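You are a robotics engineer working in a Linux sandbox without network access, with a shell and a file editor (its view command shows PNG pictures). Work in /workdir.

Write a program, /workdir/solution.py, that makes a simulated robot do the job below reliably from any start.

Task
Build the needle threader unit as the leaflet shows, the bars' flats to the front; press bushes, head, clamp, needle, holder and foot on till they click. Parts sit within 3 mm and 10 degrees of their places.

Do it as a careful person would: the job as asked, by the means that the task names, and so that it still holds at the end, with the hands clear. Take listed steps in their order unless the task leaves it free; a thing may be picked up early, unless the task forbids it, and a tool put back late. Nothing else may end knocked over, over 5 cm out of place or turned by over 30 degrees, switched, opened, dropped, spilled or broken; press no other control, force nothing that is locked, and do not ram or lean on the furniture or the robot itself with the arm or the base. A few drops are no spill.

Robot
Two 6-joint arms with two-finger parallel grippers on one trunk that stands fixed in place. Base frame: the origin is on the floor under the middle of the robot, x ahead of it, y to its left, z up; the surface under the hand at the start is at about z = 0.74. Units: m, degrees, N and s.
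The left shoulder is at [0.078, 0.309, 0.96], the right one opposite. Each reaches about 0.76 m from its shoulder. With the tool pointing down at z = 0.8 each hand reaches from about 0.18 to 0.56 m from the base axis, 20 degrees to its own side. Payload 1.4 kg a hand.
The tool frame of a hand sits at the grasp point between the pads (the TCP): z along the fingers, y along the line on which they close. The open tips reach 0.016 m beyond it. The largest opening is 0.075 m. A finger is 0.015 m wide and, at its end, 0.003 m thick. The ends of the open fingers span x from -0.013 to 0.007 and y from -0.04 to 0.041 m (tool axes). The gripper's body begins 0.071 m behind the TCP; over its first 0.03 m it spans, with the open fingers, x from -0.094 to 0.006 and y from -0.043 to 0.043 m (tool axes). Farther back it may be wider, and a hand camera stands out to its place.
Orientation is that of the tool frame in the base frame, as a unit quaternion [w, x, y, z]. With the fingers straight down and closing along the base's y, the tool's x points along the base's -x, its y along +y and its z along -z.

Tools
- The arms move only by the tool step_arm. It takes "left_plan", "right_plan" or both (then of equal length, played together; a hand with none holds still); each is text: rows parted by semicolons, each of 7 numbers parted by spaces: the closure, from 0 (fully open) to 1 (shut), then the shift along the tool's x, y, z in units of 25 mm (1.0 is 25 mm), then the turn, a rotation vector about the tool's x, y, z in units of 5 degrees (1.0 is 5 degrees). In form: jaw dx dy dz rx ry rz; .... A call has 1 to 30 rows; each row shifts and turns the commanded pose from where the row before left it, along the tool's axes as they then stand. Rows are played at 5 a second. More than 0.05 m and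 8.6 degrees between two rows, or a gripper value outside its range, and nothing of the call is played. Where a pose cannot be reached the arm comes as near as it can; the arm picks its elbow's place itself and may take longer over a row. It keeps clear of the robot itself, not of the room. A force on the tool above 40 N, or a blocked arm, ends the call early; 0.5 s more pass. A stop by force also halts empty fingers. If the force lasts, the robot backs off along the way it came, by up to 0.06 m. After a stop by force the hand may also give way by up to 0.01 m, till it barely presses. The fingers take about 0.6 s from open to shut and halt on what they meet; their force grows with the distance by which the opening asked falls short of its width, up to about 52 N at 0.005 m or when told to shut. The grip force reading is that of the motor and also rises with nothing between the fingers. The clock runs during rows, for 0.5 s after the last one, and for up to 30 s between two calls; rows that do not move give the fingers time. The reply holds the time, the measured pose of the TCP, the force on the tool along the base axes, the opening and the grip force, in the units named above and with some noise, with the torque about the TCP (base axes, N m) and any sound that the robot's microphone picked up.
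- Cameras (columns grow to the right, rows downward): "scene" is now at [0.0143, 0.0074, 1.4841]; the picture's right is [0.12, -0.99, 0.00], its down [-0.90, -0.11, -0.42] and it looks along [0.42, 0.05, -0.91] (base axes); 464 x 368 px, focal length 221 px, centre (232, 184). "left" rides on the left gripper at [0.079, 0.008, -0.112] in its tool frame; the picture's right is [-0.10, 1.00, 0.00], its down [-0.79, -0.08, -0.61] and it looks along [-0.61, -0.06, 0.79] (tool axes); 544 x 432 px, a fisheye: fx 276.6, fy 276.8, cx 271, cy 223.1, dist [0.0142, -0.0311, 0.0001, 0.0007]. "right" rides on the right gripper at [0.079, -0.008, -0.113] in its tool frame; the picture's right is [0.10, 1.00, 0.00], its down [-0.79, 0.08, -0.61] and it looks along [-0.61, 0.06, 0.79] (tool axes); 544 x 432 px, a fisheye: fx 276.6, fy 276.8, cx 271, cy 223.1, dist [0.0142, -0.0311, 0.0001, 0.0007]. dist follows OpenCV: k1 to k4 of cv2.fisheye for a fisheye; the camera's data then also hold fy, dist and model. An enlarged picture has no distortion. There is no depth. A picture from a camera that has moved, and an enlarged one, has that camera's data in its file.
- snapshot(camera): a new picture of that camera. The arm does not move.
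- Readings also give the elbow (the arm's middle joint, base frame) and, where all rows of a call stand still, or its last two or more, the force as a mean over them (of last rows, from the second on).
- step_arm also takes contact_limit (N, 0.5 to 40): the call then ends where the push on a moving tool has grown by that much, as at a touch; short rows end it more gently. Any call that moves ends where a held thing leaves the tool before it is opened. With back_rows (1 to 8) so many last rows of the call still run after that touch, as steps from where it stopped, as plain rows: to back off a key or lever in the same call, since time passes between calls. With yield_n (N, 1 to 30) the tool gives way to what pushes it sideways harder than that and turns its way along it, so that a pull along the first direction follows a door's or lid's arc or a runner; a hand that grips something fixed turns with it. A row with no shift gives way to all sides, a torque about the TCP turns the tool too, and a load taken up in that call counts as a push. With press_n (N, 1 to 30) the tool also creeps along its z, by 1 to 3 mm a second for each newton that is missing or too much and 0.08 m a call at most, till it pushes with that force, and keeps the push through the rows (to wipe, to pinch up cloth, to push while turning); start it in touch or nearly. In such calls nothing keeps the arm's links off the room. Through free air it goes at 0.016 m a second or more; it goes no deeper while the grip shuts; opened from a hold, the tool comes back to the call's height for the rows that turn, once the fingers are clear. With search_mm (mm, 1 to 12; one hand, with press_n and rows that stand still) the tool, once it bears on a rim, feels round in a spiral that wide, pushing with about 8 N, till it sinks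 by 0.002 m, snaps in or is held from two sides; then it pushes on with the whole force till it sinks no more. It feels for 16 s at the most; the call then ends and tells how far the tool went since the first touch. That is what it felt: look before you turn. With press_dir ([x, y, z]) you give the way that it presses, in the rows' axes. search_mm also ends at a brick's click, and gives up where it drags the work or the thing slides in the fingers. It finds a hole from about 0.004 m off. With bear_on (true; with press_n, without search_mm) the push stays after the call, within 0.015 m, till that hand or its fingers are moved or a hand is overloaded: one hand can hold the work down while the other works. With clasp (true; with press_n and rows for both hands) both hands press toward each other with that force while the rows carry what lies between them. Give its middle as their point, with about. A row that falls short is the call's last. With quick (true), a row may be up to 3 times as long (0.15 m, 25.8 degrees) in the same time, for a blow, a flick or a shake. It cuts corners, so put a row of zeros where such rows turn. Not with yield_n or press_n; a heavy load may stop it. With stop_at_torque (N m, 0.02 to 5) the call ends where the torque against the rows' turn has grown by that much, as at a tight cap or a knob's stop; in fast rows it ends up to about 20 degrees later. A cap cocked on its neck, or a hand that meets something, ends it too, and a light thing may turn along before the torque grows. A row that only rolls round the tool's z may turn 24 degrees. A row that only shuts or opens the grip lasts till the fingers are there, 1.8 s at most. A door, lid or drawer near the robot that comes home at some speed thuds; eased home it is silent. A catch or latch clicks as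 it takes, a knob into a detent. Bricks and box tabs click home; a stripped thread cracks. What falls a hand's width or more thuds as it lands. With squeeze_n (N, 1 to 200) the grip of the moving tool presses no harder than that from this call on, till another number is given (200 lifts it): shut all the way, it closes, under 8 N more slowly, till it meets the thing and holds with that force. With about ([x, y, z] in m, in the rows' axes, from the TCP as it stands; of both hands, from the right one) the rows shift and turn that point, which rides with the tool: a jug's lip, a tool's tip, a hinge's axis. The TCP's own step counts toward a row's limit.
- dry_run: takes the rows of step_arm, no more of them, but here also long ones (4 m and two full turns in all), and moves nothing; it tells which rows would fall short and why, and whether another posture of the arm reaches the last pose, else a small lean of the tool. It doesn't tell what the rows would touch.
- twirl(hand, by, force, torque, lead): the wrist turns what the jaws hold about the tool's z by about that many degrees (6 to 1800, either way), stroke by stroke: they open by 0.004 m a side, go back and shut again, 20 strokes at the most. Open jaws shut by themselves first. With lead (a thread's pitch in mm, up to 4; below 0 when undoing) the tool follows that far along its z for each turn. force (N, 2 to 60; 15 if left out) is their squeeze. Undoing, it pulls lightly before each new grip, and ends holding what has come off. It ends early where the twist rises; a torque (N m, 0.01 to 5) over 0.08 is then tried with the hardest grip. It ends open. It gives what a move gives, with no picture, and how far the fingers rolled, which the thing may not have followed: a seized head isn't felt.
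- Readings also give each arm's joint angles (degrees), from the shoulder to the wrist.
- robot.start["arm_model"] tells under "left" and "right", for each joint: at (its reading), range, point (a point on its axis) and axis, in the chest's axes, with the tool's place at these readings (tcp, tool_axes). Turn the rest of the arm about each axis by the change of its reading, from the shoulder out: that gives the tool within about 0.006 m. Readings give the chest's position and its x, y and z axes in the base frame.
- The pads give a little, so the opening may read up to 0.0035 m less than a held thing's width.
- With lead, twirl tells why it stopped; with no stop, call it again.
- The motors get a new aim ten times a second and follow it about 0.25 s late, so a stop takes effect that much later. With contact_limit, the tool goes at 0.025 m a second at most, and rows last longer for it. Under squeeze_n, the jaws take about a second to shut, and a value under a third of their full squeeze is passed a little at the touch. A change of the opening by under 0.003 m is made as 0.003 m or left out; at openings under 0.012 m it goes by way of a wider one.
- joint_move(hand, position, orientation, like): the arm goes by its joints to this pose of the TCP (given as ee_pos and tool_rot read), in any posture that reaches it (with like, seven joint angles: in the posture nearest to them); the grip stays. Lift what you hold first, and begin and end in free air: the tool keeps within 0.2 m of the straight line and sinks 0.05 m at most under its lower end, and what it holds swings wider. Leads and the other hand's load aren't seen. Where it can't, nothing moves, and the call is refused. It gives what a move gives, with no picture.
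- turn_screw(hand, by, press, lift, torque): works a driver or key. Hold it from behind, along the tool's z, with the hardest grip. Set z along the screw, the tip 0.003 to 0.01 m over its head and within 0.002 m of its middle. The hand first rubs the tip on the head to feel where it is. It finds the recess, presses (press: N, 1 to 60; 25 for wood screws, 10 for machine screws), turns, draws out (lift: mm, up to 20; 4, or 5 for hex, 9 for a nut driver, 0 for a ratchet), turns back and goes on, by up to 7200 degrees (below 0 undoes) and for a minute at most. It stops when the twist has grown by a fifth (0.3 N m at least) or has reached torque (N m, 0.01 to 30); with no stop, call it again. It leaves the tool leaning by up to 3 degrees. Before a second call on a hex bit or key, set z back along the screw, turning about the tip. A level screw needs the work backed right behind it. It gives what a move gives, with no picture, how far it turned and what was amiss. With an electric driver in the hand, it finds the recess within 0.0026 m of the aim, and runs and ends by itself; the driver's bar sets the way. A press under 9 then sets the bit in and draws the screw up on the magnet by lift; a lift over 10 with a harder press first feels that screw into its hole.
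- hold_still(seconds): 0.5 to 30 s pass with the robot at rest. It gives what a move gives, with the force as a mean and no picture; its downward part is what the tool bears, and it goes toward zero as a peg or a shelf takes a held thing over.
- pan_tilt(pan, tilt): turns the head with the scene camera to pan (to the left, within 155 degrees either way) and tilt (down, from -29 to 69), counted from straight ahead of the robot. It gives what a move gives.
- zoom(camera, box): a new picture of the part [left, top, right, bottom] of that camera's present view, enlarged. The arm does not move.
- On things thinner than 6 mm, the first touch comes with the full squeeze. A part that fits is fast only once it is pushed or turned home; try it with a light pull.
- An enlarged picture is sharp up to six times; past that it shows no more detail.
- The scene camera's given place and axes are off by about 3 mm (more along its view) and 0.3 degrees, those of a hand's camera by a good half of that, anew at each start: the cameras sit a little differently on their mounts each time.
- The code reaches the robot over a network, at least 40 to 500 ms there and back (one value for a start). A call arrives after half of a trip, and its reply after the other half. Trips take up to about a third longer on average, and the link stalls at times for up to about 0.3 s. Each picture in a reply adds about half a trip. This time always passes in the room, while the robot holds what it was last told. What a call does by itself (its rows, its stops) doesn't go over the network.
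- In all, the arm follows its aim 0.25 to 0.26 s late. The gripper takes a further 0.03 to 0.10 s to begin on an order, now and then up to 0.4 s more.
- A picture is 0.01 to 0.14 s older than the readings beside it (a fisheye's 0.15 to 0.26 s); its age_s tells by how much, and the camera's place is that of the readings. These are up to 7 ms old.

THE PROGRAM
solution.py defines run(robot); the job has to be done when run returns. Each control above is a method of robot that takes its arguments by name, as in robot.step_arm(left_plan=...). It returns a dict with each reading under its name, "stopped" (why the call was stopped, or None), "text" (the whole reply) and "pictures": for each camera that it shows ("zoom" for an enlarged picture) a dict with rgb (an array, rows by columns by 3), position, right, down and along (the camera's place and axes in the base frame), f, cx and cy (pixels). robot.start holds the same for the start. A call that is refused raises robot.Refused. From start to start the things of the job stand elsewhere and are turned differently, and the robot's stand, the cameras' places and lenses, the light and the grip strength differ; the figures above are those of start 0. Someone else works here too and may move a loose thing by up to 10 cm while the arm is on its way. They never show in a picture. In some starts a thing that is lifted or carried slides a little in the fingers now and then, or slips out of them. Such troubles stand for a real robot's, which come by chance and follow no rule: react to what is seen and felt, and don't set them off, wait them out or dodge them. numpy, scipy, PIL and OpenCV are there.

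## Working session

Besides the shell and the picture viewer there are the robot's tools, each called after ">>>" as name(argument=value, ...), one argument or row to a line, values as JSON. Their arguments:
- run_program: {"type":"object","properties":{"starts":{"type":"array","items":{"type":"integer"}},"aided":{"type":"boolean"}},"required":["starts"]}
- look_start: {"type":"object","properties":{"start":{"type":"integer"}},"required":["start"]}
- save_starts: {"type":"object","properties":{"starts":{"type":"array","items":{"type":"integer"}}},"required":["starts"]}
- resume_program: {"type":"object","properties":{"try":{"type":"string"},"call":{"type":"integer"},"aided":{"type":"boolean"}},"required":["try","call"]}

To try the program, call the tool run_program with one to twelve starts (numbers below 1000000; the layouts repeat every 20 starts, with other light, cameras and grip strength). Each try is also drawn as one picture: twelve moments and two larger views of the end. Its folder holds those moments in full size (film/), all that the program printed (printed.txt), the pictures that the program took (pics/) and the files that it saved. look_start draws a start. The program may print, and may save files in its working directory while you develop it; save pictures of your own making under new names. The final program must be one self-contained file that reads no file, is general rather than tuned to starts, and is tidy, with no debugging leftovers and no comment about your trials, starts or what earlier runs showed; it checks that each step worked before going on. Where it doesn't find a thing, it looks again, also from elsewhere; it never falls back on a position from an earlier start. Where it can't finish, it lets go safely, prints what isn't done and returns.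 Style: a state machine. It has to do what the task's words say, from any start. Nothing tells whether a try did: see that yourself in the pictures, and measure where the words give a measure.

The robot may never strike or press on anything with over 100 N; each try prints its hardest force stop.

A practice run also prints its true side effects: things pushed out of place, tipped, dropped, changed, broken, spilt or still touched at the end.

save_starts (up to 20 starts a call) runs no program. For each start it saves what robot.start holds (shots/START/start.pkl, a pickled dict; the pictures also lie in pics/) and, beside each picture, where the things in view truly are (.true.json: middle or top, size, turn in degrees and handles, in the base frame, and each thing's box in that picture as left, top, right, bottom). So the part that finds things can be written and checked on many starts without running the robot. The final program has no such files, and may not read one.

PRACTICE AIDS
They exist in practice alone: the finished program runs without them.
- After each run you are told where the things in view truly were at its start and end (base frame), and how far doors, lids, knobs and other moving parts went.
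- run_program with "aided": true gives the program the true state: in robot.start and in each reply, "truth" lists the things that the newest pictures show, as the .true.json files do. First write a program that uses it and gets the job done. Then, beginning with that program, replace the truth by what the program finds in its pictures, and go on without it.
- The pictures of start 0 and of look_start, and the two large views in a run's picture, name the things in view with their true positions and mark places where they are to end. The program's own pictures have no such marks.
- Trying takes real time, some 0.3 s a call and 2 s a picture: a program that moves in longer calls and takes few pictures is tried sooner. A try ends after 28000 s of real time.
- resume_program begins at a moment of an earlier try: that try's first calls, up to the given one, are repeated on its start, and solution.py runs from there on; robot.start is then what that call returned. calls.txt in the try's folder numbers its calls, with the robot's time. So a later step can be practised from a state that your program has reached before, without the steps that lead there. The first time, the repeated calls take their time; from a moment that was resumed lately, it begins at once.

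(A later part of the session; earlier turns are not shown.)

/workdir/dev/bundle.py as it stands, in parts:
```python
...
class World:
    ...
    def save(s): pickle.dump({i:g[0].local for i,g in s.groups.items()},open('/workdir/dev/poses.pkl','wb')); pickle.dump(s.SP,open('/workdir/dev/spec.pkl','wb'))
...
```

>>> run_program(
  starts=[470,488,493,499,480,481,482,483,484,485,486,487],
  aided=true,
)

```text
start 470: the program ran to its end; ended at 1289 s after 763 calls; force stops 0; side effects: none; picture: runs/052_start470/film.png
truly, at the start (base frame, m): threader shaft middle [0.52, 0.24, 0.812], turned -90.0 degrees; needle bar middle [0.521, -0.03, 0.818], turned -90.0 degrees; presser bar middle [0.521, -0.095, 0.835], turned -90.0 degrees; oil ring middle [0.45, -0.03, 0.764], turned -90.0 degrees; presser spring middle [0.45, -0.095, 0.778], turned -90.0 degrees; presser collar middle [0.45, -0.16, 0.765], turned -90.0 degrees; threader lever middle [0.45, 0.255, 0.766], turned -90.0 degrees; stop collar middle [0.45, 0.33, 0.765], turned -90.0 degrees; bronze bush middle [0.313, 0.177, 0.761], turned -65.0 degrees; bronze bush middle [0.295, 0.333, 0.761], turned 6.0 degrees; threader head middle [0.394, 0.236, 0.767], turned -90.0 degrees; needle clamp middle [0.39, -0.036, 0.77], turned -90.0 degrees; foot holder middle [0.388, -0.095, 0.771], turned -90.0 degrees; zigzag foot middle [0.385, -0.16, 0.765], turned -90.0 degrees; head frame middle [0.45, 0.105, 0.818], turned -90.0 degrees; threader parts board middle [0.425, 0.105, 0.758], turned -90.0 degrees
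truly, at the end (base frame, m): threader shaft middle [0.442, 0.121, 0.838], turned -89.0 degrees; needle bar middle [0.449, 0.093, 0.844], turned -90.0 degrees; presser bar middle [0.467, 0.093, 0.861], turned -90.0 degrees; oil ring middle [0.448, 0.093, 0.861], turned -46.0 degrees; presser spring middle [0.467, 0.093, 0.874], turned -45.0 degrees; presser collar middle [0.467, 0.093, 0.895], turned -73.0 degrees; return spring middle [0.442, 0.121, 0.86], turned -180.0 degrees; threader lever middle [0.442, 0.136, 0.876], turned -92.0 degrees; stop collar middle [0.441, 0.122, 0.883], turned -126.0 degrees; bronze bush middle [0.467, 0.093, 0.849], turned -62.0 degrees; bronze bush middle [0.448, 0.093, 0.849], turned -67.0 degrees; threader head middle [0.446, 0.118, 0.893], turned -91.0 degrees; needle clamp middle [0.448, 0.087, 0.91], turned -89.0 degrees; machine needle middle [0.448, 0.093, 0.931], turned -90.0 degrees; foot holder middle [0.464, 0.093, 0.944], turned -91.0 degrees; zigzag foot middle [0.452, 0.093, 0.952], turned -89.0 degrees
All parts are fitted.

start 488: the program ran to its end; ended at 1812 s after 862 calls; force stops 0; side effects: none; picture: runs/052_start488/film.png
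truly, at the start (base frame, m): threader shaft middle [0.57, 0.14, 0.812], turned -90.0 degrees; needle bar middle [0.571, -0.13, 0.818], turned -90.0 degrees; presser bar middle [0.571, -0.195, 0.835], turned -90.0 degrees; oil ring middle [0.5, -0.13, 0.764], turned -90.0 degrees; presser spring middle [0.5, -0.195, 0.778], turned -90.0 degrees; presser collar middle [0.5, -0.26, 0.765], turned -90.0 degrees; threader lever middle [0.5, 0.155, 0.766], turned -90.0 degrees; stop collar middle [0.5, 0.23, 0.765], turned -90.0 degrees; bronze bush middle [0.394, 0.079, 0.761], turned -95.0 degrees; threader head middle [0.444, 0.136, 0.767], turned -90.0 degrees; needle clamp middle [0.44, -0.136, 0.77], turned -90.0 degrees; foot holder middle [0.438, -0.195, 0.771], turned -90.0 degrees; zigzag foot middle [0.435, -0.26, 0.765], turned -90.0 degrees
truly, at the end (base frame, m): threader shaft middle [0.493, 0.021, 0.838], turned -92.0 degrees; needle bar middle [0.499, -0.007, 0.844], turned -91.0 degrees; presser bar middle [0.518, -0.007, 0.861], turned -90.0 degrees; oil ring middle [0.498, -0.007, 0.861], turned -104.0 degrees; presser spring middle [0.517, -0.007, 0.874], turned -104.0 degrees; presser collar middle [0.517, -0.007, 0.895], turned -87.0 degrees; return spring middle [0.492, 0.021, 0.86], turned -163.0 degrees; threader lever middle [0.493, 0.036, 0.876], turned -93.0 degrees; stop collar middle [0.492, 0.022, 0.883], turned -116.0 degrees; bronze bush middle [0.498, -0.007, 0.849], turned 71.0 degrees; bronze bush middle [0.517, -0.007, 0.849], turned -110.0 degrees; threader head middle [0.496, 0.018, 0.893], turned -89.0 degrees; needle clamp middle [0.498, -0.014, 0.91], turned -91.0 degrees; machine needle middle [0.498, -0.007, 0.931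], turned -89.0 degrees; foot holder middle [0.515, -0.007, 0.944], turned -90.0 degrees; zigzag foot middle [0.503, -0.007, 0.952], turned -90.0 degrees
All parts are fitted.

start 493: the program ran to its end; ended at 1463 s after 804 calls; force stops 0; side effects: none; picture: runs/052_start493/film.png
truly, at the start (base frame, m): threader shaft middle [0.42, 0.24, 0.812], turned -90.0 degrees; needle bar middle [0.421, -0.03, 0.818], turned -90.0 degrees; presser bar middle [0.421, -0.095, 0.835], turned -90.0 degrees; oil ring middle [0.35, -0.03, 0.764], turned -90.0 degrees; presser spring middle [0.35, -0.095, 0.778], turned -90.0 degrees; presser collar middle [0.35, -0.16, 0.765], turned -90.0 degrees; return spring middle [0.42, 0.305, 0.772], turned -90.0 degrees; threader lever middle [0.35, 0.255, 0.766], turned -90.0 degrees; stop collar middle [0.35, 0.33, 0.765], turned -90.0 degrees; bronze bush middle [0.507, 0.235, 0.748], turned -145.0 degrees; bronze bush middle [0.409, 0.003, 0.761], turned -22.0 degrees; threader head middle [0.294, 0.236, 0.767], turned -90.0 degrees; needle clamp middle [0.29, -0.036, 0.77], turned -90.0 degrees; foot holder middle [0.288, -0.095, 0.771], turned -90.0 degrees; zigzag foot middle [0.285, -0.16, 0.765], turned -90.0 degrees; head frame middle [0.35, 0.105, 0.818], turned -90.0 degrees
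truly, at the end (base frame, m): threader shaft middle [0.342, 0.121, 0.838], turned -91.0 degrees; needle bar middle [0.349, 0.093, 0.844], turned -90.0 degrees; presser bar middle [0.367, 0.093, 0.861], turned -91.0 degrees; oil ring middle [0.348, 0.093, 0.861], turned -45.0 degrees; presser spring middle [0.367, 0.093, 0.874], turned -45.0 degrees; presser collar middle [0.367, 0.093, 0.895], turned -45.0 degrees; return spring middle [0.342, 0.121, 0.86], turned -179.0 degrees; threader lever middle [0.342, 0.136, 0.876], turned -92.0 degrees; stop collar middle [0.341, 0.122, 0.883], turned -137.0 degrees; bronze bush middle [0.348, 0.093, 0.849], turned -98.0 degrees; bronze bush middle [0.367, 0.093, 0.849], turned -98.0 degrees; threader head middle [0.346, 0.118, 0.893], turned -89.0 degrees; needle clamp middle [0.348, 0.087, 0.91], turned -90.0 degrees; machine needle middle [0.348, 0.093, 0.931], turned -90.0 degrees; foot holder middle [0.364, 0.093, 0.944], turned -91.0 degrees; zigzag foot middle [0.353, 0.093, 0.952], turned -89.0 degrees
All parts are fitted.

start 499: the program ran to its end; ended at 1369 s after 658 calls; force stops 0; side effects: none; picture: runs/052_start499/film.png
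truly, at the start (base frame, m): threader shaft middle [0.57, 0.29, 0.812], turned -90.0 degrees; needle bar middle [0.571, 0.02, 0.818], turned -90.0 degrees; presser bar middle [0.571, -0.045, 0.835], turned -90.0 degrees; oil ring middle [0.5, 0.02, 0.764], turned -90.0 degrees; presser spring middle [0.5, -0.045, 0.778], turned -90.0 degrees; presser collar middle [0.5, -0.11, 0.765], turned -90.0 degrees; threader lever middle [0.5, 0.305, 0.766], turned -90.0 degrees; stop collar middle [0.5, 0.38, 0.765], turned -90.0 degrees; bronze bush middle [0.617, 0.342, 0.761], turned -171.0 degrees; bronze bush middle [0.347, 0.312, 0.761], turned -14.0 degrees; threader head middle [0.445, 0.286, 0.767], turned -90.0 degrees; needle clamp middle [0.44, 0.014, 0.77], turned -90.0 degrees; foot holder middle [0.438, -0.045, 0.771], turned -90.0 degrees; zigzag foot middle [0.435, -0.11, 0.765], turned -90.0 degrees
truly, at the end (base frame, m): threader shaft middle [0.492, 0.171, 0.838], turned -91.0 degrees; needle bar middle [0.499, 0.143, 0.844], turned -90.0 degrees; presser bar middle [0.517, 0.143, 0.861], turned -90.0 degrees; oil ring middle [0.498, 0.143, 0.86], turned -61.0 degrees; presser spring middle [0.517, 0.143, 0.874], turned -44.0 degrees; presser collar middle [0.517, 0.143, 0.895], turned -60.0 degrees; return spring middle [0.491, 0.171, 0.86], turned 178.0 degrees; threader lever middle [0.492, 0.186, 0.876], turned -92.0 degrees; stop collar middle [0.491, 0.171, 0.883], turned -149.0 degrees; bronze bush middle [0.498, 0.143, 0.848], turned 179.0 degrees; bronze bush middle [0.517, 0.143, 0.849], turned -26.0 degrees; threader head middle [0.496, 0.168, 0.893], turned -89.0 degrees; needle clamp middle [0.498, 0.136, 0.91], turned -90.0 degrees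; machine needle middle [0.498, 0.143, 0.931], turned -91.0 degrees; foot holder middle [0.514, 0.143, 0.944], turned -90.0 degrees; zigzag foot middle [0.503, 0.143, 0.952], turned -90.0 degrees
All parts are fitted.

start 480: the program ran to its end; ended at 1410 s after 693 calls; force stops 0; side effects: none; picture: runs/052_start480/film.png
truly, at the start (base frame, m): threader shaft middle [0.42, 0.14, 0.812], turned -90.0 degrees; needle bar middle [0.421, -0.13, 0.818], turned -90.0 degrees; presser bar middle [0.421, -0.195, 0.835], turned -90.0 degrees; oil ring middle [0.35, -0.13, 0.764], turned -90.0 degrees; presser spring middle [0.35, -0.195, 0.778], turned -90.0 degrees; presser collar middle [0.35, -0.26, 0.765], turned -90.0 degrees; return spring middle [0.42, 0.205, 0.772], turned -90.0 degrees; threader lever middle [0.35, 0.155, 0.766], turned -90.0 degrees; stop collar middle [0.35, 0.23, 0.765], turned -90.0 degrees; bronze bush middle [0.452, -0.088, 0.761], turned 123.0 degrees; bronze bush middle [0.453, 0.095, 0.761], turned -6.0 degrees; threader head middle [0.295, 0.136, 0.767], turned -90.0 degrees; needle clamp middle [0.29, -0.136, 0.77], turned -90.0 degrees; foot holder middle [0.288, -0.195, 0.771], turned -90.0 degrees; zigzag foot middle [0.285, -0.26, 0.765], turned -90.0 degrees; head frame middle [0.35, 0.005, 0.818], turned -90.0 degrees
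truly, at the end (base frame, m): threader shaft middle [0.342, 0.021, 0.838], turned -91.0 degrees; needle bar middle [0.349, -0.007, 0.844], turned -90.0 degrees; presser bar middle [0.367, -0.007, 0.861], turned -91.0 degrees; oil ring middle [0.348, -0.007, 0.861], turned -104.0 degrees; presser spring middle [0.367, -0.007, 0.874], turned -90.0 degrees; presser collar middle [0.367, -0.007, 0.895], turned -74.0 degrees; return spring middle [0.342, 0.021, 0.86], turned -166.0 degrees; threader lever middle [0.342, 0.036, 0.876], turned -92.0 degrees; stop collar middle [0.342, 0.021, 0.883], turned -118.0 degrees; bronze bush middle [0.348, -0.007, 0.849], turned 125.0 degrees; bronze bush middle [0.367, -0.007, 0.849], turned -6.0 degrees; threader head middle [0.346, 0.018, 0.893], turned -89.0 degrees; needle clamp middle [0.348, -0.013, 0.91], turned -89.0 degrees; machine needle middle [0.348, -0.007, 0.931], turned -89.0 degrees; foot holder middle [0.364, -0.007, 0.944], turned -90.0 degrees; zigzag foot middle [0.353, -0.007, 0.952], turned -89.0 degrees
All parts are fitted.

start 481: the program ran to its end; ended at 1405 s after 712 calls; force stops 0; side effects: none; picture: runs/052_start481/film.png
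truly, at the start (base frame, m): threader shaft middle [0.47, 0.24, 0.812], turned -90.0 degrees; needle bar middle [0.471, -0.03, 0.818], turned -90.0 degrees; presser bar middle [0.471, -0.095, 0.835], turned -90.0 degrees; oil ring middle [0.4, -0.03, 0.764], turned -90.0 degrees; presser spring middle [0.4, -0.095, 0.778], turned -90.0 degrees; presser collar middle [0.4, -0.16, 0.765], turned -90.0 degrees; return spring middle [0.47, 0.305, 0.772], turned -90.0 degrees; threader lever middle [0.4, 0.255, 0.766], turned -90.0 degrees; stop collar middle [0.4, 0.33, 0.765], turned -90.0 degrees; bronze bush middle [0.474, 0.376, 0.761], turned 26.0 degrees; bronze bush middle [0.496, 0.277, 0.761], turned 84.0 degrees; threader head middle [0.344, 0.236, 0.767], turned -90.0 degrees; needle clamp middle [0.34, -0.036, 0.77], turned -90.0 degrees; foot holder middle [0.338, -0.095, 0.771], turned -90.0 degrees; zigzag foot middle [0.335, -0.16, 0.765], turned -90.0 degrees; head frame middle [0.4, 0.105, 0.818], turned -90.0 degrees
truly, at the end (base frame, m): threader shaft middle [0.392, 0.121, 0.838], turned -90.0 degrees; needle bar middle [0.399, 0.093, 0.844], turned -90.0 degrees; presser bar middle [0.417, 0.093, 0.861], turned -90.0 degrees; oil ring middle [0.398, 0.093, 0.861], turned -45.0 degrees; presser spring middle [0.417, 0.093, 0.874], turned -46.0 degrees; presser collar middle [0.417, 0.093, 0.895], turned -76.0 degrees; return spring middle [0.391, 0.121, 0.86], turned 180.0 degrees; threader lever middle [0.392, 0.136, 0.876], turned -93.0 degrees; stop collar middle [0.391, 0.122, 0.883], turned -154.0 degrees; bronze bush middle [0.398, 0.093, 0.849], turned -18.0 degrees; bronze bush middle [0.417, 0.093, 0.849], turned 24.0 degrees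; threader head middle [0.396, 0.118, 0.893], turned -88.0 degrees; needle clamp middle [0.398, 0.087, 0.91], turned -89.0 degrees; machine needle middle [0.398, 0.093, 0.931], turned -90.0 degrees; foot holder middle [0.414, 0.093, 0.944], turned -89.0 degrees; zigzag foot middle [0.403, 0.093, 0.952], turned -91.0 degrees
All parts are fitted.

start 482: the program ran to its end; ended at 1382 s after 661 calls; force stops 0; side effects: none; picture: runs/052_start482/film.png
truly, at the start (base frame, m): threader shaft middle [0.52, 0.19, 0.812], turned -90.0 degrees; needle bar middle [0.521, -0.08, 0.818], turned -90.0 degrees; presser bar middle [0.521, -0.145, 0.835], turned -90.0 degrees; oil ring middle [0.45, -0.08, 0.764], turned -90.0 degrees; presser spring middle [0.45, -0.145, 0.778], turned -90.0 degrees; presser collar middle [0.45, -0.21, 0.765], turned -90.0 degrees; return spring middle [0.52, 0.255, 0.772], turned -90.0 degrees; threader lever middle [0.45, 0.205, 0.766], turned -90.0 degrees; stop collar middle [0.45, 0.28, 0.765], turned -90.0 degrees; bronze bush middle [0.574, 0.284, 0.761], turned 59.0 degrees; bronze bush middle [0.379, 0.267, 0.761], turned -52.0 degrees; threader head middle [0.395, 0.186, 0.767], turned -90.0 degrees; needle clamp middle [0.39, -0.086, 0.77], turned -90.0 degrees; foot holder middle [0.388, -0.145, 0.771], turned -90.0 degrees; zigzag foot middle [0.385, -0.21, 0.765], turned -90.0 degrees; head frame middle [0.45, 0.055, 0.818], turned -90.0 degrees
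truly, at the end (base frame, m): threader shaft middle [0.442, 0.071, 0.838], turned -93.0 degrees; needle bar middle [0.449, 0.043, 0.844], turned -90.0 degrees; presser bar middle [0.467, 0.043, 0.861], turned -90.0 degrees; oil ring middle [0.448, 0.043, 0.861], turned -104.0 degrees; presser spring middle [0.467, 0.043, 0.874], turned -42.0 degrees; presser collar middle [0.467, 0.043, 0.895], turned -75.0 degrees; return spring middle [0.442, 0.071, 0.86], turned 179.0 degrees; threader lever middle [0.442, 0.086, 0.876], turned -91.0 degrees; stop collar middle [0.442, 0.071, 0.883], turned -128.0 degrees; bronze bush middle [0.448, 0.043, 0.849], turned 30.0 degrees; bronze bush middle [0.467, 0.043, 0.849], turned -77.0 degrees; threader head middle [0.446, 0.067, 0.893], turned -90.0 degrees; needle clamp middle [0.448, 0.037, 0.91], turned -89.0 degrees; machine needle middle [0.448, 0.043, 0.931], turned -92.0 degrees; foot holder middle [0.465, 0.043, 0.944], turned -90.0 degrees; zigzag foot middle [0.453, 0.043, 0.952], turned -91.0 degrees
All parts are fitted.

start 483: the program ran to its end; ended at 1202 s after 623 calls; force stops 0; side effects: none; picture: runs/052_start483/film.png
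truly, at the start (base frame, m): threader shaft middle [0.42, 0.09, 0.812], turned -90.0 degrees; needle bar middle [0.421, -0.18, 0.818], turned -90.0 degrees; presser bar middle [0.421, -0.245, 0.835], turned -90.0 degrees; oil ring middle [0.35, -0.18, 0.764], turned -90.0 degrees; presser spring middle [0.35, -0.245, 0.778], turned -90.0 degrees; presser collar middle [0.35, -0.31, 0.765], turned -90.0 degrees; return spring middle [0.42, 0.155, 0.772], turned -90.0 degrees; threader lever middle [0.35, 0.105, 0.766], turned -90.0 degrees; stop collar middle [0.35, 0.18, 0.765], turned -90.0 degrees; bronze bush middle [0.418, 0.056, 0.761], turned -30.0 degrees; bronze bush middle [0.458, 0.168, 0.761], turned -81.0 degrees; threader head middle [0.295, 0.086, 0.767], turned -90.0 degrees; needle clamp middle [0.29, -0.186, 0.77], turned -90.0 degrees; foot holder middle [0.288, -0.245, 0.771], turned -90.0 degrees; zigzag foot middle [0.285, -0.31, 0.765], turned -90.0 degrees; head frame middle [0.35, -0.045, 0.818], turned -90.0 degrees
truly, at the end (base frame, m): threader shaft middle [0.342, -0.029, 0.838], turned -90.0 degrees; needle bar middle [0.349, -0.057, 0.844], turned -90.0 degrees; presser bar middle [0.367, -0.057, 0.861], turned -90.0 degrees; oil ring middle [0.348, -0.057, 0.861], turned -104.0 degrees; presser spring middle [0.367, -0.057, 0.874], turned -90.0 degrees; presser collar middle [0.367, -0.057, 0.895], turned -75.0 degrees; return spring middle [0.342, -0.029, 0.86], turned -164.0 degrees; threader lever middle [0.342, -0.014, 0.876], turned -92.0 degrees; stop collar middle [0.341, -0.028, 0.883], turned -124.0 degrees; bronze bush middle [0.348, -0.057, 0.849], turned 28.0 degrees; bronze bush middle [0.367, -0.057, 0.849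], turned -111.0 degrees; threader head middle [0.346, -0.032, 0.893], turned -90.0 degrees; needle clamp middle [0.348, -0.064, 0.91], turned -90.0 degrees; machine needle middle [0.348, -0.057, 0.931], turned -91.0 degrees; foot holder middle [0.365, -0.057, 0.944], turned -90.0 degrees; zigzag foot middle [0.353, -0.057, 0.952], turned -90.0 degrees
All parts are fitted.

start 484: the program ran to its end; ended at 1274 s after 682 calls; force stops 0; side effects: none; picture: runs/052_start484/film.png
truly, at the start (base frame, m): threader shaft middle [0.57, 0.24, 0.812], turned -90.0 degrees; needle bar middle [0.571, -0.03, 0.818], turned -90.0 degrees; presser bar middle [0.571, -0.095, 0.835], turned -90.0 degrees; oil ring middle [0.5, -0.03, 0.764], turned -90.0 degrees; presser spring middle [0.5, -0.095, 0.778], turned -90.0 degrees; presser collar middle [0.5, -0.16, 0.765], turned -90.0 degrees; return spring middle [0.57, 0.305, 0.772], turned -90.0 degrees; threader lever middle [0.5, 0.255, 0.766], turned -90.0 degrees; stop collar middle [0.5, 0.33, 0.765], turned -90.0 degrees; bronze bush middle [0.55, 0.357, 0.761], turned -161.0 degrees; bronze bush middle [0.403, 0.009, 0.761], turned -150.0 degrees; threader head middle [0.445, 0.236, 0.767], turned -90.0 degrees; needle clamp middle [0.44, -0.036, 0.77], turned -90.0 degrees; foot holder middle [0.438, -0.095, 0.771], turned -90.0 degrees; zigzag foot middle [0.435, -0.16, 0.765], turned -90.0 degrees; head frame middle [0.5, 0.105, 0.818], turned -90.0 degrees
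truly, at the end (base frame, m): threader shaft middle [0.492, 0.121, 0.838], turned -92.0 degrees; needle bar middle [0.499, 0.093, 0.844], turned -89.0 degrees; presser bar middle [0.517, 0.093, 0.861], turned -92.0 degrees; oil ring middle [0.498, 0.093, 0.861], turned -60.0 degrees; presser spring middle [0.517, 0.093, 0.874], turned -44.0 degrees; return spring middle [0.492, 0.121, 0.86], turned 180.0 degrees; threader lever middle [0.492, 0.136, 0.876], turned -91.0 degrees; stop collar middle [0.491, 0.122, 0.883], turned -136.0 degrees; bronze bush middle [0.498, 0.093, 0.849], turned 171.0 degrees; bronze bush middle [0.517, 0.093, 0.849], turned -120.0 degrees; threader head middle [0.496, 0.118, 0.893], turned -89.0 degrees; needle clamp middle [0.498, 0.087, 0.91], turned -89.0 degrees; machine needle middle [0.498, 0.093, 0.931], turned -89.0 degrees; foot holder middle [0.514, 0.093, 0.944], turned -92.0 degrees; zigzag foot middle [0.502, 0.093, 0.952], turned -88.0 degrees
All parts are fitted.

start 485: the program ran to its end; ended at 1458 s after 689 calls; force stops 0; side effects: none; picture: runs/052_start485/film.png
truly, at the start (base frame, m): threader shaft middle [0.47, 0.14, 0.812], turned -90.0 degrees; needle bar middle [0.471, -0.13, 0.818], turned -90.0 degrees; presser bar middle [0.471, -0.195, 0.835], turned -90.0 degrees; oil ring middle [0.4, -0.13, 0.764], turned -90.0 degrees; presser spring middle [0.4, -0.195, 0.778], turned -90.0 degrees; presser collar middle [0.4, -0.26, 0.765], turned -90.0 degrees; return spring middle [0.47, 0.205, 0.772], turned -90.0 degrees; threader lever middle [0.4, 0.155, 0.766], turned -90.0 degrees; stop collar middle [0.4, 0.23, 0.765], turned -90.0 degrees; bronze bush middle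 [0.231, 0.145, 0.761], turned -23.0 degrees; bronze bush middle [0.523, 0.094, 0.761], turned 126.0 degrees; threader head middle [0.345, 0.136, 0.767], turned -90.0 degrees; needle clamp middle [0.34, -0.136, 0.77], turned -90.0 degrees; foot holder middle [0.338, -0.195, 0.771], turned -90.0 degrees; zigzag foot middle [0.335, -0.26, 0.765], turned -90.0 degrees; head frame middle [0.4, 0.005, 0.818], turned -90.0 degrees
truly, at the end (base frame, m): threader shaft middle [0.392, 0.021, 0.838], turned -90.0 degrees; needle bar middle [0.399, -0.007, 0.844], turned -89.0 degrees; presser bar middle [0.417, -0.007, 0.861], turned -90.0 degrees; oil ring middle [0.398, -0.007, 0.861], turned -104.0 degrees; presser spring middle [0.417, -0.007, 0.874], turned -96.0 degrees; presser collar middle [0.417, -0.007, 0.895], turned -80.0 degrees; return spring middle [0.392, 0.021, 0.86], turned -167.0 degrees; threader lever middle [0.392, 0.036, 0.876], turned -92.0 degrees; stop collar middle [0.392, 0.022, 0.883], turned -123.0 degrees; bronze bush middle [0.417, -0.007, 0.849], turned 24.0 degrees; bronze bush middle [0.398, -0.007, 0.849], turned 119.0 degrees; threader head middle [0.396, 0.018, 0.893], turned -89.0 degrees; needle clamp middle [0.398, -0.013, 0.91], turned -89.0 degrees; machine needle middle [0.398, -0.007, 0.931], turned -90.0 degrees; foot holder middle [0.414, -0.007, 0.944], turned -89.0 degrees; zigzag foot middle [0.403, -0.007, 0.952], turned -90.0 degrees
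All parts are fitted.

start 486: the program ran to its end; ended at 1700 s after 778 calls; force stops 0; side effects: none; picture: runs/052_start486/film.png
truly, at the start (base frame, m): threader shaft middle [0.47, 0.24, 0.812], turned -90.0 degrees; needle bar middle [0.471, -0.03, 0.818], turned -90.0 degrees; presser bar middle [0.471, -0.095, 0.835], turned -90.0 degrees; oil ring middle [0.4, -0.03, 0.764], turned -90.0 degrees; presser spring middle [0.4, -0.095, 0.778], turned -90.0 degrees; presser collar middle [0.4, -0.16, 0.765], turned -90.0 degrees; threader lever middle [0.4, 0.255, 0.766], turned -90.0 degrees; stop collar middle [0.4, 0.33, 0.765], turned -90.0 degrees; bronze bush middle [0.37, -0.024, 0.761], turned -160.0 degrees; bronze bush middle [0.534, 0.333, 0.747], turned 63.0 degrees; threader head middle [0.344, 0.236, 0.767], turned -90.0 degrees; needle clamp middle [0.34, -0.036, 0.77], turned -90.0 degrees; foot holder middle [0.338, -0.095, 0.771], turned -90.0 degrees; zigzag foot middle [0.335, -0.16, 0.765], turned -90.0 degrees; head frame middle [0.4, 0.105, 0.818], turned -90.0 degrees; threader parts board middle [0.375, 0.105, 0.758], turned -90.0 degrees
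truly, at the end (base frame, m): threader shaft middle [0.392, 0.121, 0.838], turned -90.0 degrees; needle bar middle [0.399, 0.093, 0.844], turned -90.0 degrees; presser bar middle [0.417, 0.093, 0.861], turned -90.0 degrees; oil ring middle [0.398, 0.093, 0.861], turned -45.0 degrees; presser spring middle [0.417, 0.093, 0.874], turned -30.0 degrees; return spring middle [0.392, 0.121, 0.86], turned -180.0 degrees; threader lever middle [0.392, 0.136, 0.876], turned -92.0 degrees; stop collar middle [0.391, 0.121, 0.883], turned -138.0 degrees; bronze bush middle [0.417, 0.093, 0.849], turned -145.0 degrees; bronze bush middle [0.398, 0.093, 0.849], turned -133.0 degrees; threader head middle [0.396, 0.118, 0.893], turned -89.0 degrees; needle clamp middle [0.398, 0.087, 0.91], turned -89.0 degrees; machine needle middle [0.398, 0.093, 0.931], turned -89.0 degrees; foot holder middle [0.414, 0.093, 0.944], turned -91.0 degrees; zigzag foot middle [0.403, 0.093, 0.952], turned -88.0 degrees
All parts are fitted.

start 487: the program ran to its end; ended at 1325 s after 701 calls; force stops 0; side effects: none; picture: runs/052_start487/film.png
truly, at the start (base frame, m): threader shaft middle [0.52, 0.14, 0.812], turned -90.0 degrees; needle bar middle [0.521, -0.13, 0.818], turned -90.0 degrees; presser bar middle [0.521, -0.195, 0.835], turned -90.0 degrees; oil ring middle [0.45, -0.13, 0.764], turned -90.0 degrees; presser spring middle [0.45, -0.195, 0.778], turned -90.0 degrees; presser collar middle [0.45, -0.26, 0.765], turned -90.0 degrees; return spring middle [0.52, 0.205, 0.772], turned -90.0 degrees; threader lever middle [0.45, 0.155, 0.766], turned -90.0 degrees; stop collar middle [0.45, 0.23, 0.765], turned -90.0 degrees; bronze bush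 middle [0.306, 0.222, 0.761], turned -97.0 degrees; bronze bush middle [0.289, 0.058, 0.761], turned 149.0 degrees; threader head middle [0.395, 0.136, 0.767], turned -90.0 degrees; needle clamp middle [0.39, -0.136, 0.77], turned -90.0 degrees; foot holder middle [0.388, -0.195, 0.771], turned -90.0 degrees; zigzag foot middle [0.385, -0.26, 0.765], turned -90.0 degrees; head frame middle [0.45, 0.005, 0.818], turned -90.0 degrees
truly, at the end (base frame, m): threader shaft middle [0.442, 0.021, 0.838], turned -90.0 degrees; needle bar middle [0.449, -0.007, 0.844], turned -88.0 degrees; presser bar middle [0.467, -0.007, 0.861], turned -90.0 degrees; oil ring middle [0.448, -0.007, 0.861], turned -104.0 degrees; presser spring middle [0.467, -0.007, 0.874], turned -106.0 degrees; presser collar middle [0.467, -0.007, 0.895], turned -60.0 degrees; return spring middle [0.442, 0.021, 0.86], turned -168.0 degrees; threader lever middle [0.442, 0.036, 0.876], turned -92.0 degrees; stop collar middle [0.441, 0.022, 0.883], turned -124.0 degrees; bronze bush middle [0.448, -0.007, 0.849], turned -81.0 degrees; bronze bush middle [0.467, -0.007, 0.849], turned 114.0 degrees; threader head middle [0.446, 0.018, 0.893], turned -90.0 degrees; needle clamp middle [0.449, -0.014, 0.91], turned -88.0 degrees; machine needle middle [0.448, -0.007, 0.931], turned -91.0 degrees; foot holder middle [0.465, -0.007, 0.944], turned -89.0 degrees; zigzag foot middle [0.453, -0.007, 0.953], turned -89.0 degrees
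All parts are fitted.
```

```bash
cd /workdir; cat dev/summ.py | head -40; for r in runs/052_*; do echo "== $r"; grep -E "TROUBLE|BACK_OFF|MISS_PART|RECOVER|thud|pop|MOVED|Traceback" $r/log.txt | cut -c1-170 | head -14; done
```

```text
#!/usr/bin/env python3
# one line per part: hand, calls, nudges, states of note, true error at align and after release
import sys,re,glob
short=len(sys.argv)>2
for f in sorted(glob.glob(f'/workdir/runs/{sys.argv[1]}*/log.txt')):
    rows=[]; cur=None; state=''; real=''
    for l in open(f):
        if l.startswith('# real'): real=l.split()[-1]
        m=re.match(r' *(\d+) +[\d.]+ +(.*)',l)
        if not m:
            if 'Error' in l and cur: cur['notes'].append(l.strip()[:60])
            continue
        n,t=int(m.group(1)),m.group(2); w=t.split()[0]
        if w=='CHOOSE' or cur is None: cur=dict(n=n,name='-',hand='',nud=0,notes=[],tr='',end=n,low=1); rows.append(cur)
        cur['end']=n
        if w.isupper() and w not in('MOVED','TROUBLE','LOST'): state=w
        if w=='APPROACH':
            g=re.match(r'APPROACH (.*) (left|right) \((\S+), (\S+)\) \((\S+), (\S+)\)',t); cur['name']=g.group(1); cur['hand']+=f'{g.group(2)[0]}{g.group(3)}>{g.group(5)}/{g.group(6)} '
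        elif w=='nudge': cur['nud']+=1
        elif w in('BACK_OFF','RECOVER','MISS_PART','LOST') or w=='SEARCH' and len(rows)>2: cur['notes'].append(f'{w.lower()}@{n}')
        elif w=='TROUBLE': cur['notes'].append('T:'+t[8:50])
        elif w=='fit' and float(t.split()[3].split('/')[0])<0.3 and n>25: cur['notes'].append(f'low@{n}')
        elif w=='RELEASE': cur['rel']=cur.get('rel',0)+1; cur['notes']+=[f'rel@{n}']*(cur['rel']>1)
        elif w=='wiggle': cur['notes'].append('w')
        elif w=='!!' and 'heard' in t: cur['notes'].append('<'+t.split('heard:')[1].split('|')[0].strip()[:14]+'>')
        elif w=='!!' and 'out of reach' in t: cur['notes'].append(f'OOR@{n}')
        elif w in('true','MOVED') and state in('CARRY','ALIGN') and cur['name'] in t: cur['tr']=re.sub(r' +',' ',re.search(r'\[.*?\]',t).group(0))
    print(f.split('/')[3],'calls',rows[-1]['end'],'real',real)
    for r in rows[1:]:
        plain=[x for x in r['notes'] if x not in('w','<snap>')]
        if not short or plain or r['end']-r['n']>75: print(f"  {r['n']:4d} {r['name'][:12]:12s} {r['hand']} c{r['end']-r['n']} n{r['nud']} {'' if short else r['tr']} {' '.join(r['notes'])}"[:260])
== runs/052_start470
== runs/052_start480
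== runs/052_start481
 144  272.9    !! step_arm None left joints allow a turn about the tool's z of: [120.0, -120.0] | heard: pop
== runs/052_start482
 538 1135.0 BACK_OFF clamp gap 25.2 off [ 0.67 -1.15  8.01] tilt [ 0.19 -0.16] yaw 1.0
== runs/052_start483
== runs/052_start484
== runs/052_start485
  60  122.7       MOVED front bush [-9.  -1.5 12.6] yaw 216/-1 tilt 0/0 [523.  94. 761.]
== runs/052_start486
  61  132.0       MOVED front bush [ 363.5 -182.4   -0.1] yaw 153/-65 tilt 75/76 [534. 333. 747.]
 107  228.5 MISS_PART front bush 
== runs/052_start487
  59  108.2       MOVED rear bush [88.  26.3 -0.6] yaw 26/0 tilt 0/0 [394. 248. 761.]
  60  108.2 MISS_PART rear bush 
== runs/052_start488
  60  132.6       MOVED front bush [ 11.2   5.  -13.6] yaw 181/1 tilt 0/0 [635. 248. 748.]
 541 1181.6 BACK_OFF stop collar gap 9.6 off [ 2.01 -4.38 17.49] tilt [0.25 0.88] yaw -30.2
 610 1312.1 BACK_OFF head gap 7.5 off [ 0.33 -4.45  8.36] tilt [0.98 1.04] yaw 0.3
 697 1478.7 BACK_OFF clamp gap 24.9 off [7.58 0.47 8.5 ] tilt [-0.77 -0.04] yaw -0.7
== runs/052_start493
 138  247.5       MOVED front bush [-1.1 -9.7  1.1] yaw -76/178 tilt 75/90 [245. 129. 761.]
== runs/052_start499
 233  467.9    !! step_arm None left joints allow a turn about the tool's z of: [120.0, -110.0] | heard: pop
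 580 1208.4       MOVED needle [0.1 0.1 3.9] yaw -1/0 tilt 0/1 [498. 143. 931.]
```

View /workdir/runs/052_start484/film.png

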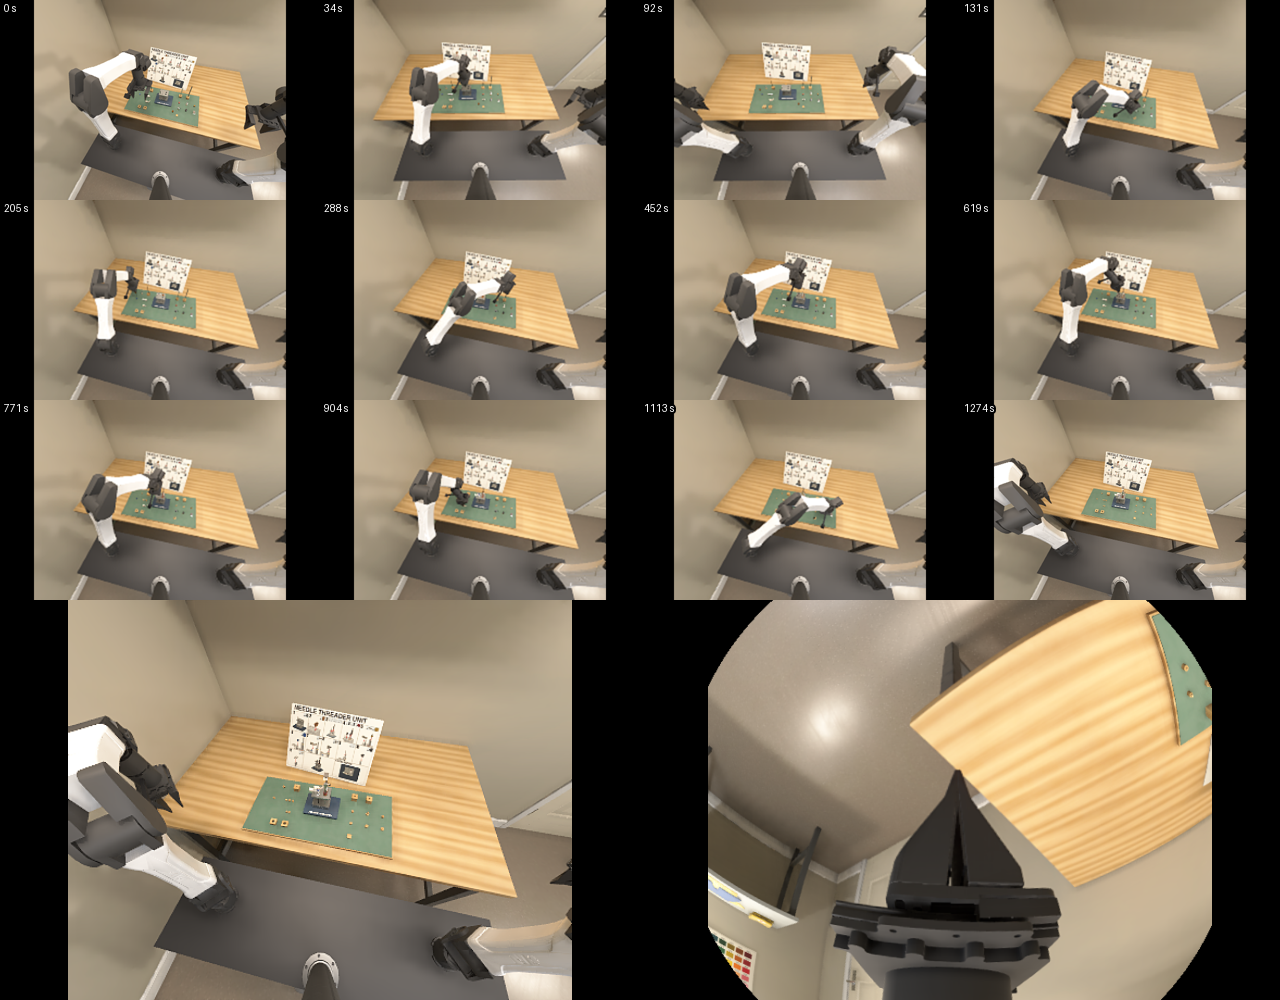

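```bash
cd /workdir; for r in 484 486; do grep -E "true presser collar" runs/052_start$r/log.txt | tail -1; ls runs/052_start$r/ov | tail -1; done; python3 dev/summ.py 052 s | cut -c1-200; python3 - <<'E'
from PIL import Image
import glob
ims=[]
for r in (484,486):
    f=sorted(glob.glob(f'/workdir/runs/052_start{r}/pics/*_zoom.png'),key=lambda s:int(s.split('/')[-1].split('_')[0]))[-1]
    ims.append(Image.open(f).convert('RGB').rotate(180).resize((500,500)))
W=Image.new('RGB',(1000,500)); [W.paste(i,(500*k,0)) for k,i in enumerate(ims)]; W.save('/tmp/a.png')
E
```

```text
 441  832.3       true presser collar [-0.3  0.1  0.2] yaw 30/29 tilt 0/0 
0680.jpg
 531 1174.3       true presser collar [ 0.7  0.2 -0.4] yaw 30/30 tilt 0/1 
0776.jpg
052_start470 calls 763 real 2121
   104 front bush   l45>-30/16 l-15>-15/20  c60 n11  w <snap> rel@161
   703 foot         l0>0/42 l0>0/27  c59 n15  <snap> rel@759
052_start480 calls 693 real 2307
    95 front bush   r30>30/12 r30>30/20 r15>15/25  c88 n18  w rel@158 <snap> rel@180
052_start481 calls 712 real 2222
   101 front bush   l15>-30/20 l-15>-15/20 l0>0/20  c92 n22  w <snap> <pop> rel@170 <snap> rel@190
052_start482 calls 661 real 2130
   503 clamp        l0>0/30  c57 n16  w w w back_off@538 <snap>
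052_start483 calls 623 real 1946
052_start484 calls 682 real 1996
   620 foot         l0>0/47 l0>0/37  c60 n17  <snap> rel@677
052_start485 calls 689 real 2354
052_start486 calls 778 real 2541
   101 front bush   l-6>-80/44 l12>-39/16 l0>-90/28 r90>-14/32 l-67>-30/20  c137 n31  miss_part@107 search@107 low@121 rel@187 w w w <snap> rel@235
052_start487 calls 701 real 2089
    47 rear bush    l-45>-30/25 r62>30/25  c63 n11  miss_part@60 w <snap>
   110 front bush   l-16>-30/25 r30>30/25  c77 n21  w w <snap> rel@184
052_start488 calls 862 real 2712
   500 stop collar  l-15>-45/35  c61 n22  w w w back_off@541
   561 head         l-90>-90/45  c74 n31  w w w back_off@610 w w w <snap>
   635 clamp        r0>0/40  c80 n34  w w w back_off@697 <snap>
052_start493 calls 804 real 2403
   110 front bush   l-15>-92/32 l-92>-92/16 l-91>-92/32 l-63>-30/16 l-15>-15/20  c122 n23  rel@178 w rel@210 <snap> rel@229
   739 foot         r0>34/0 l35>0/18  c64 n10  <snap> rel@800
052_start499 calls 658 real 2212
    90 front bush   l-15>-30/30 l-15>-15/20  c66 n17  w <snap> rel@153
   197 needle bar   l-16>-16/40  c41 n12  <pop> <snap>
```

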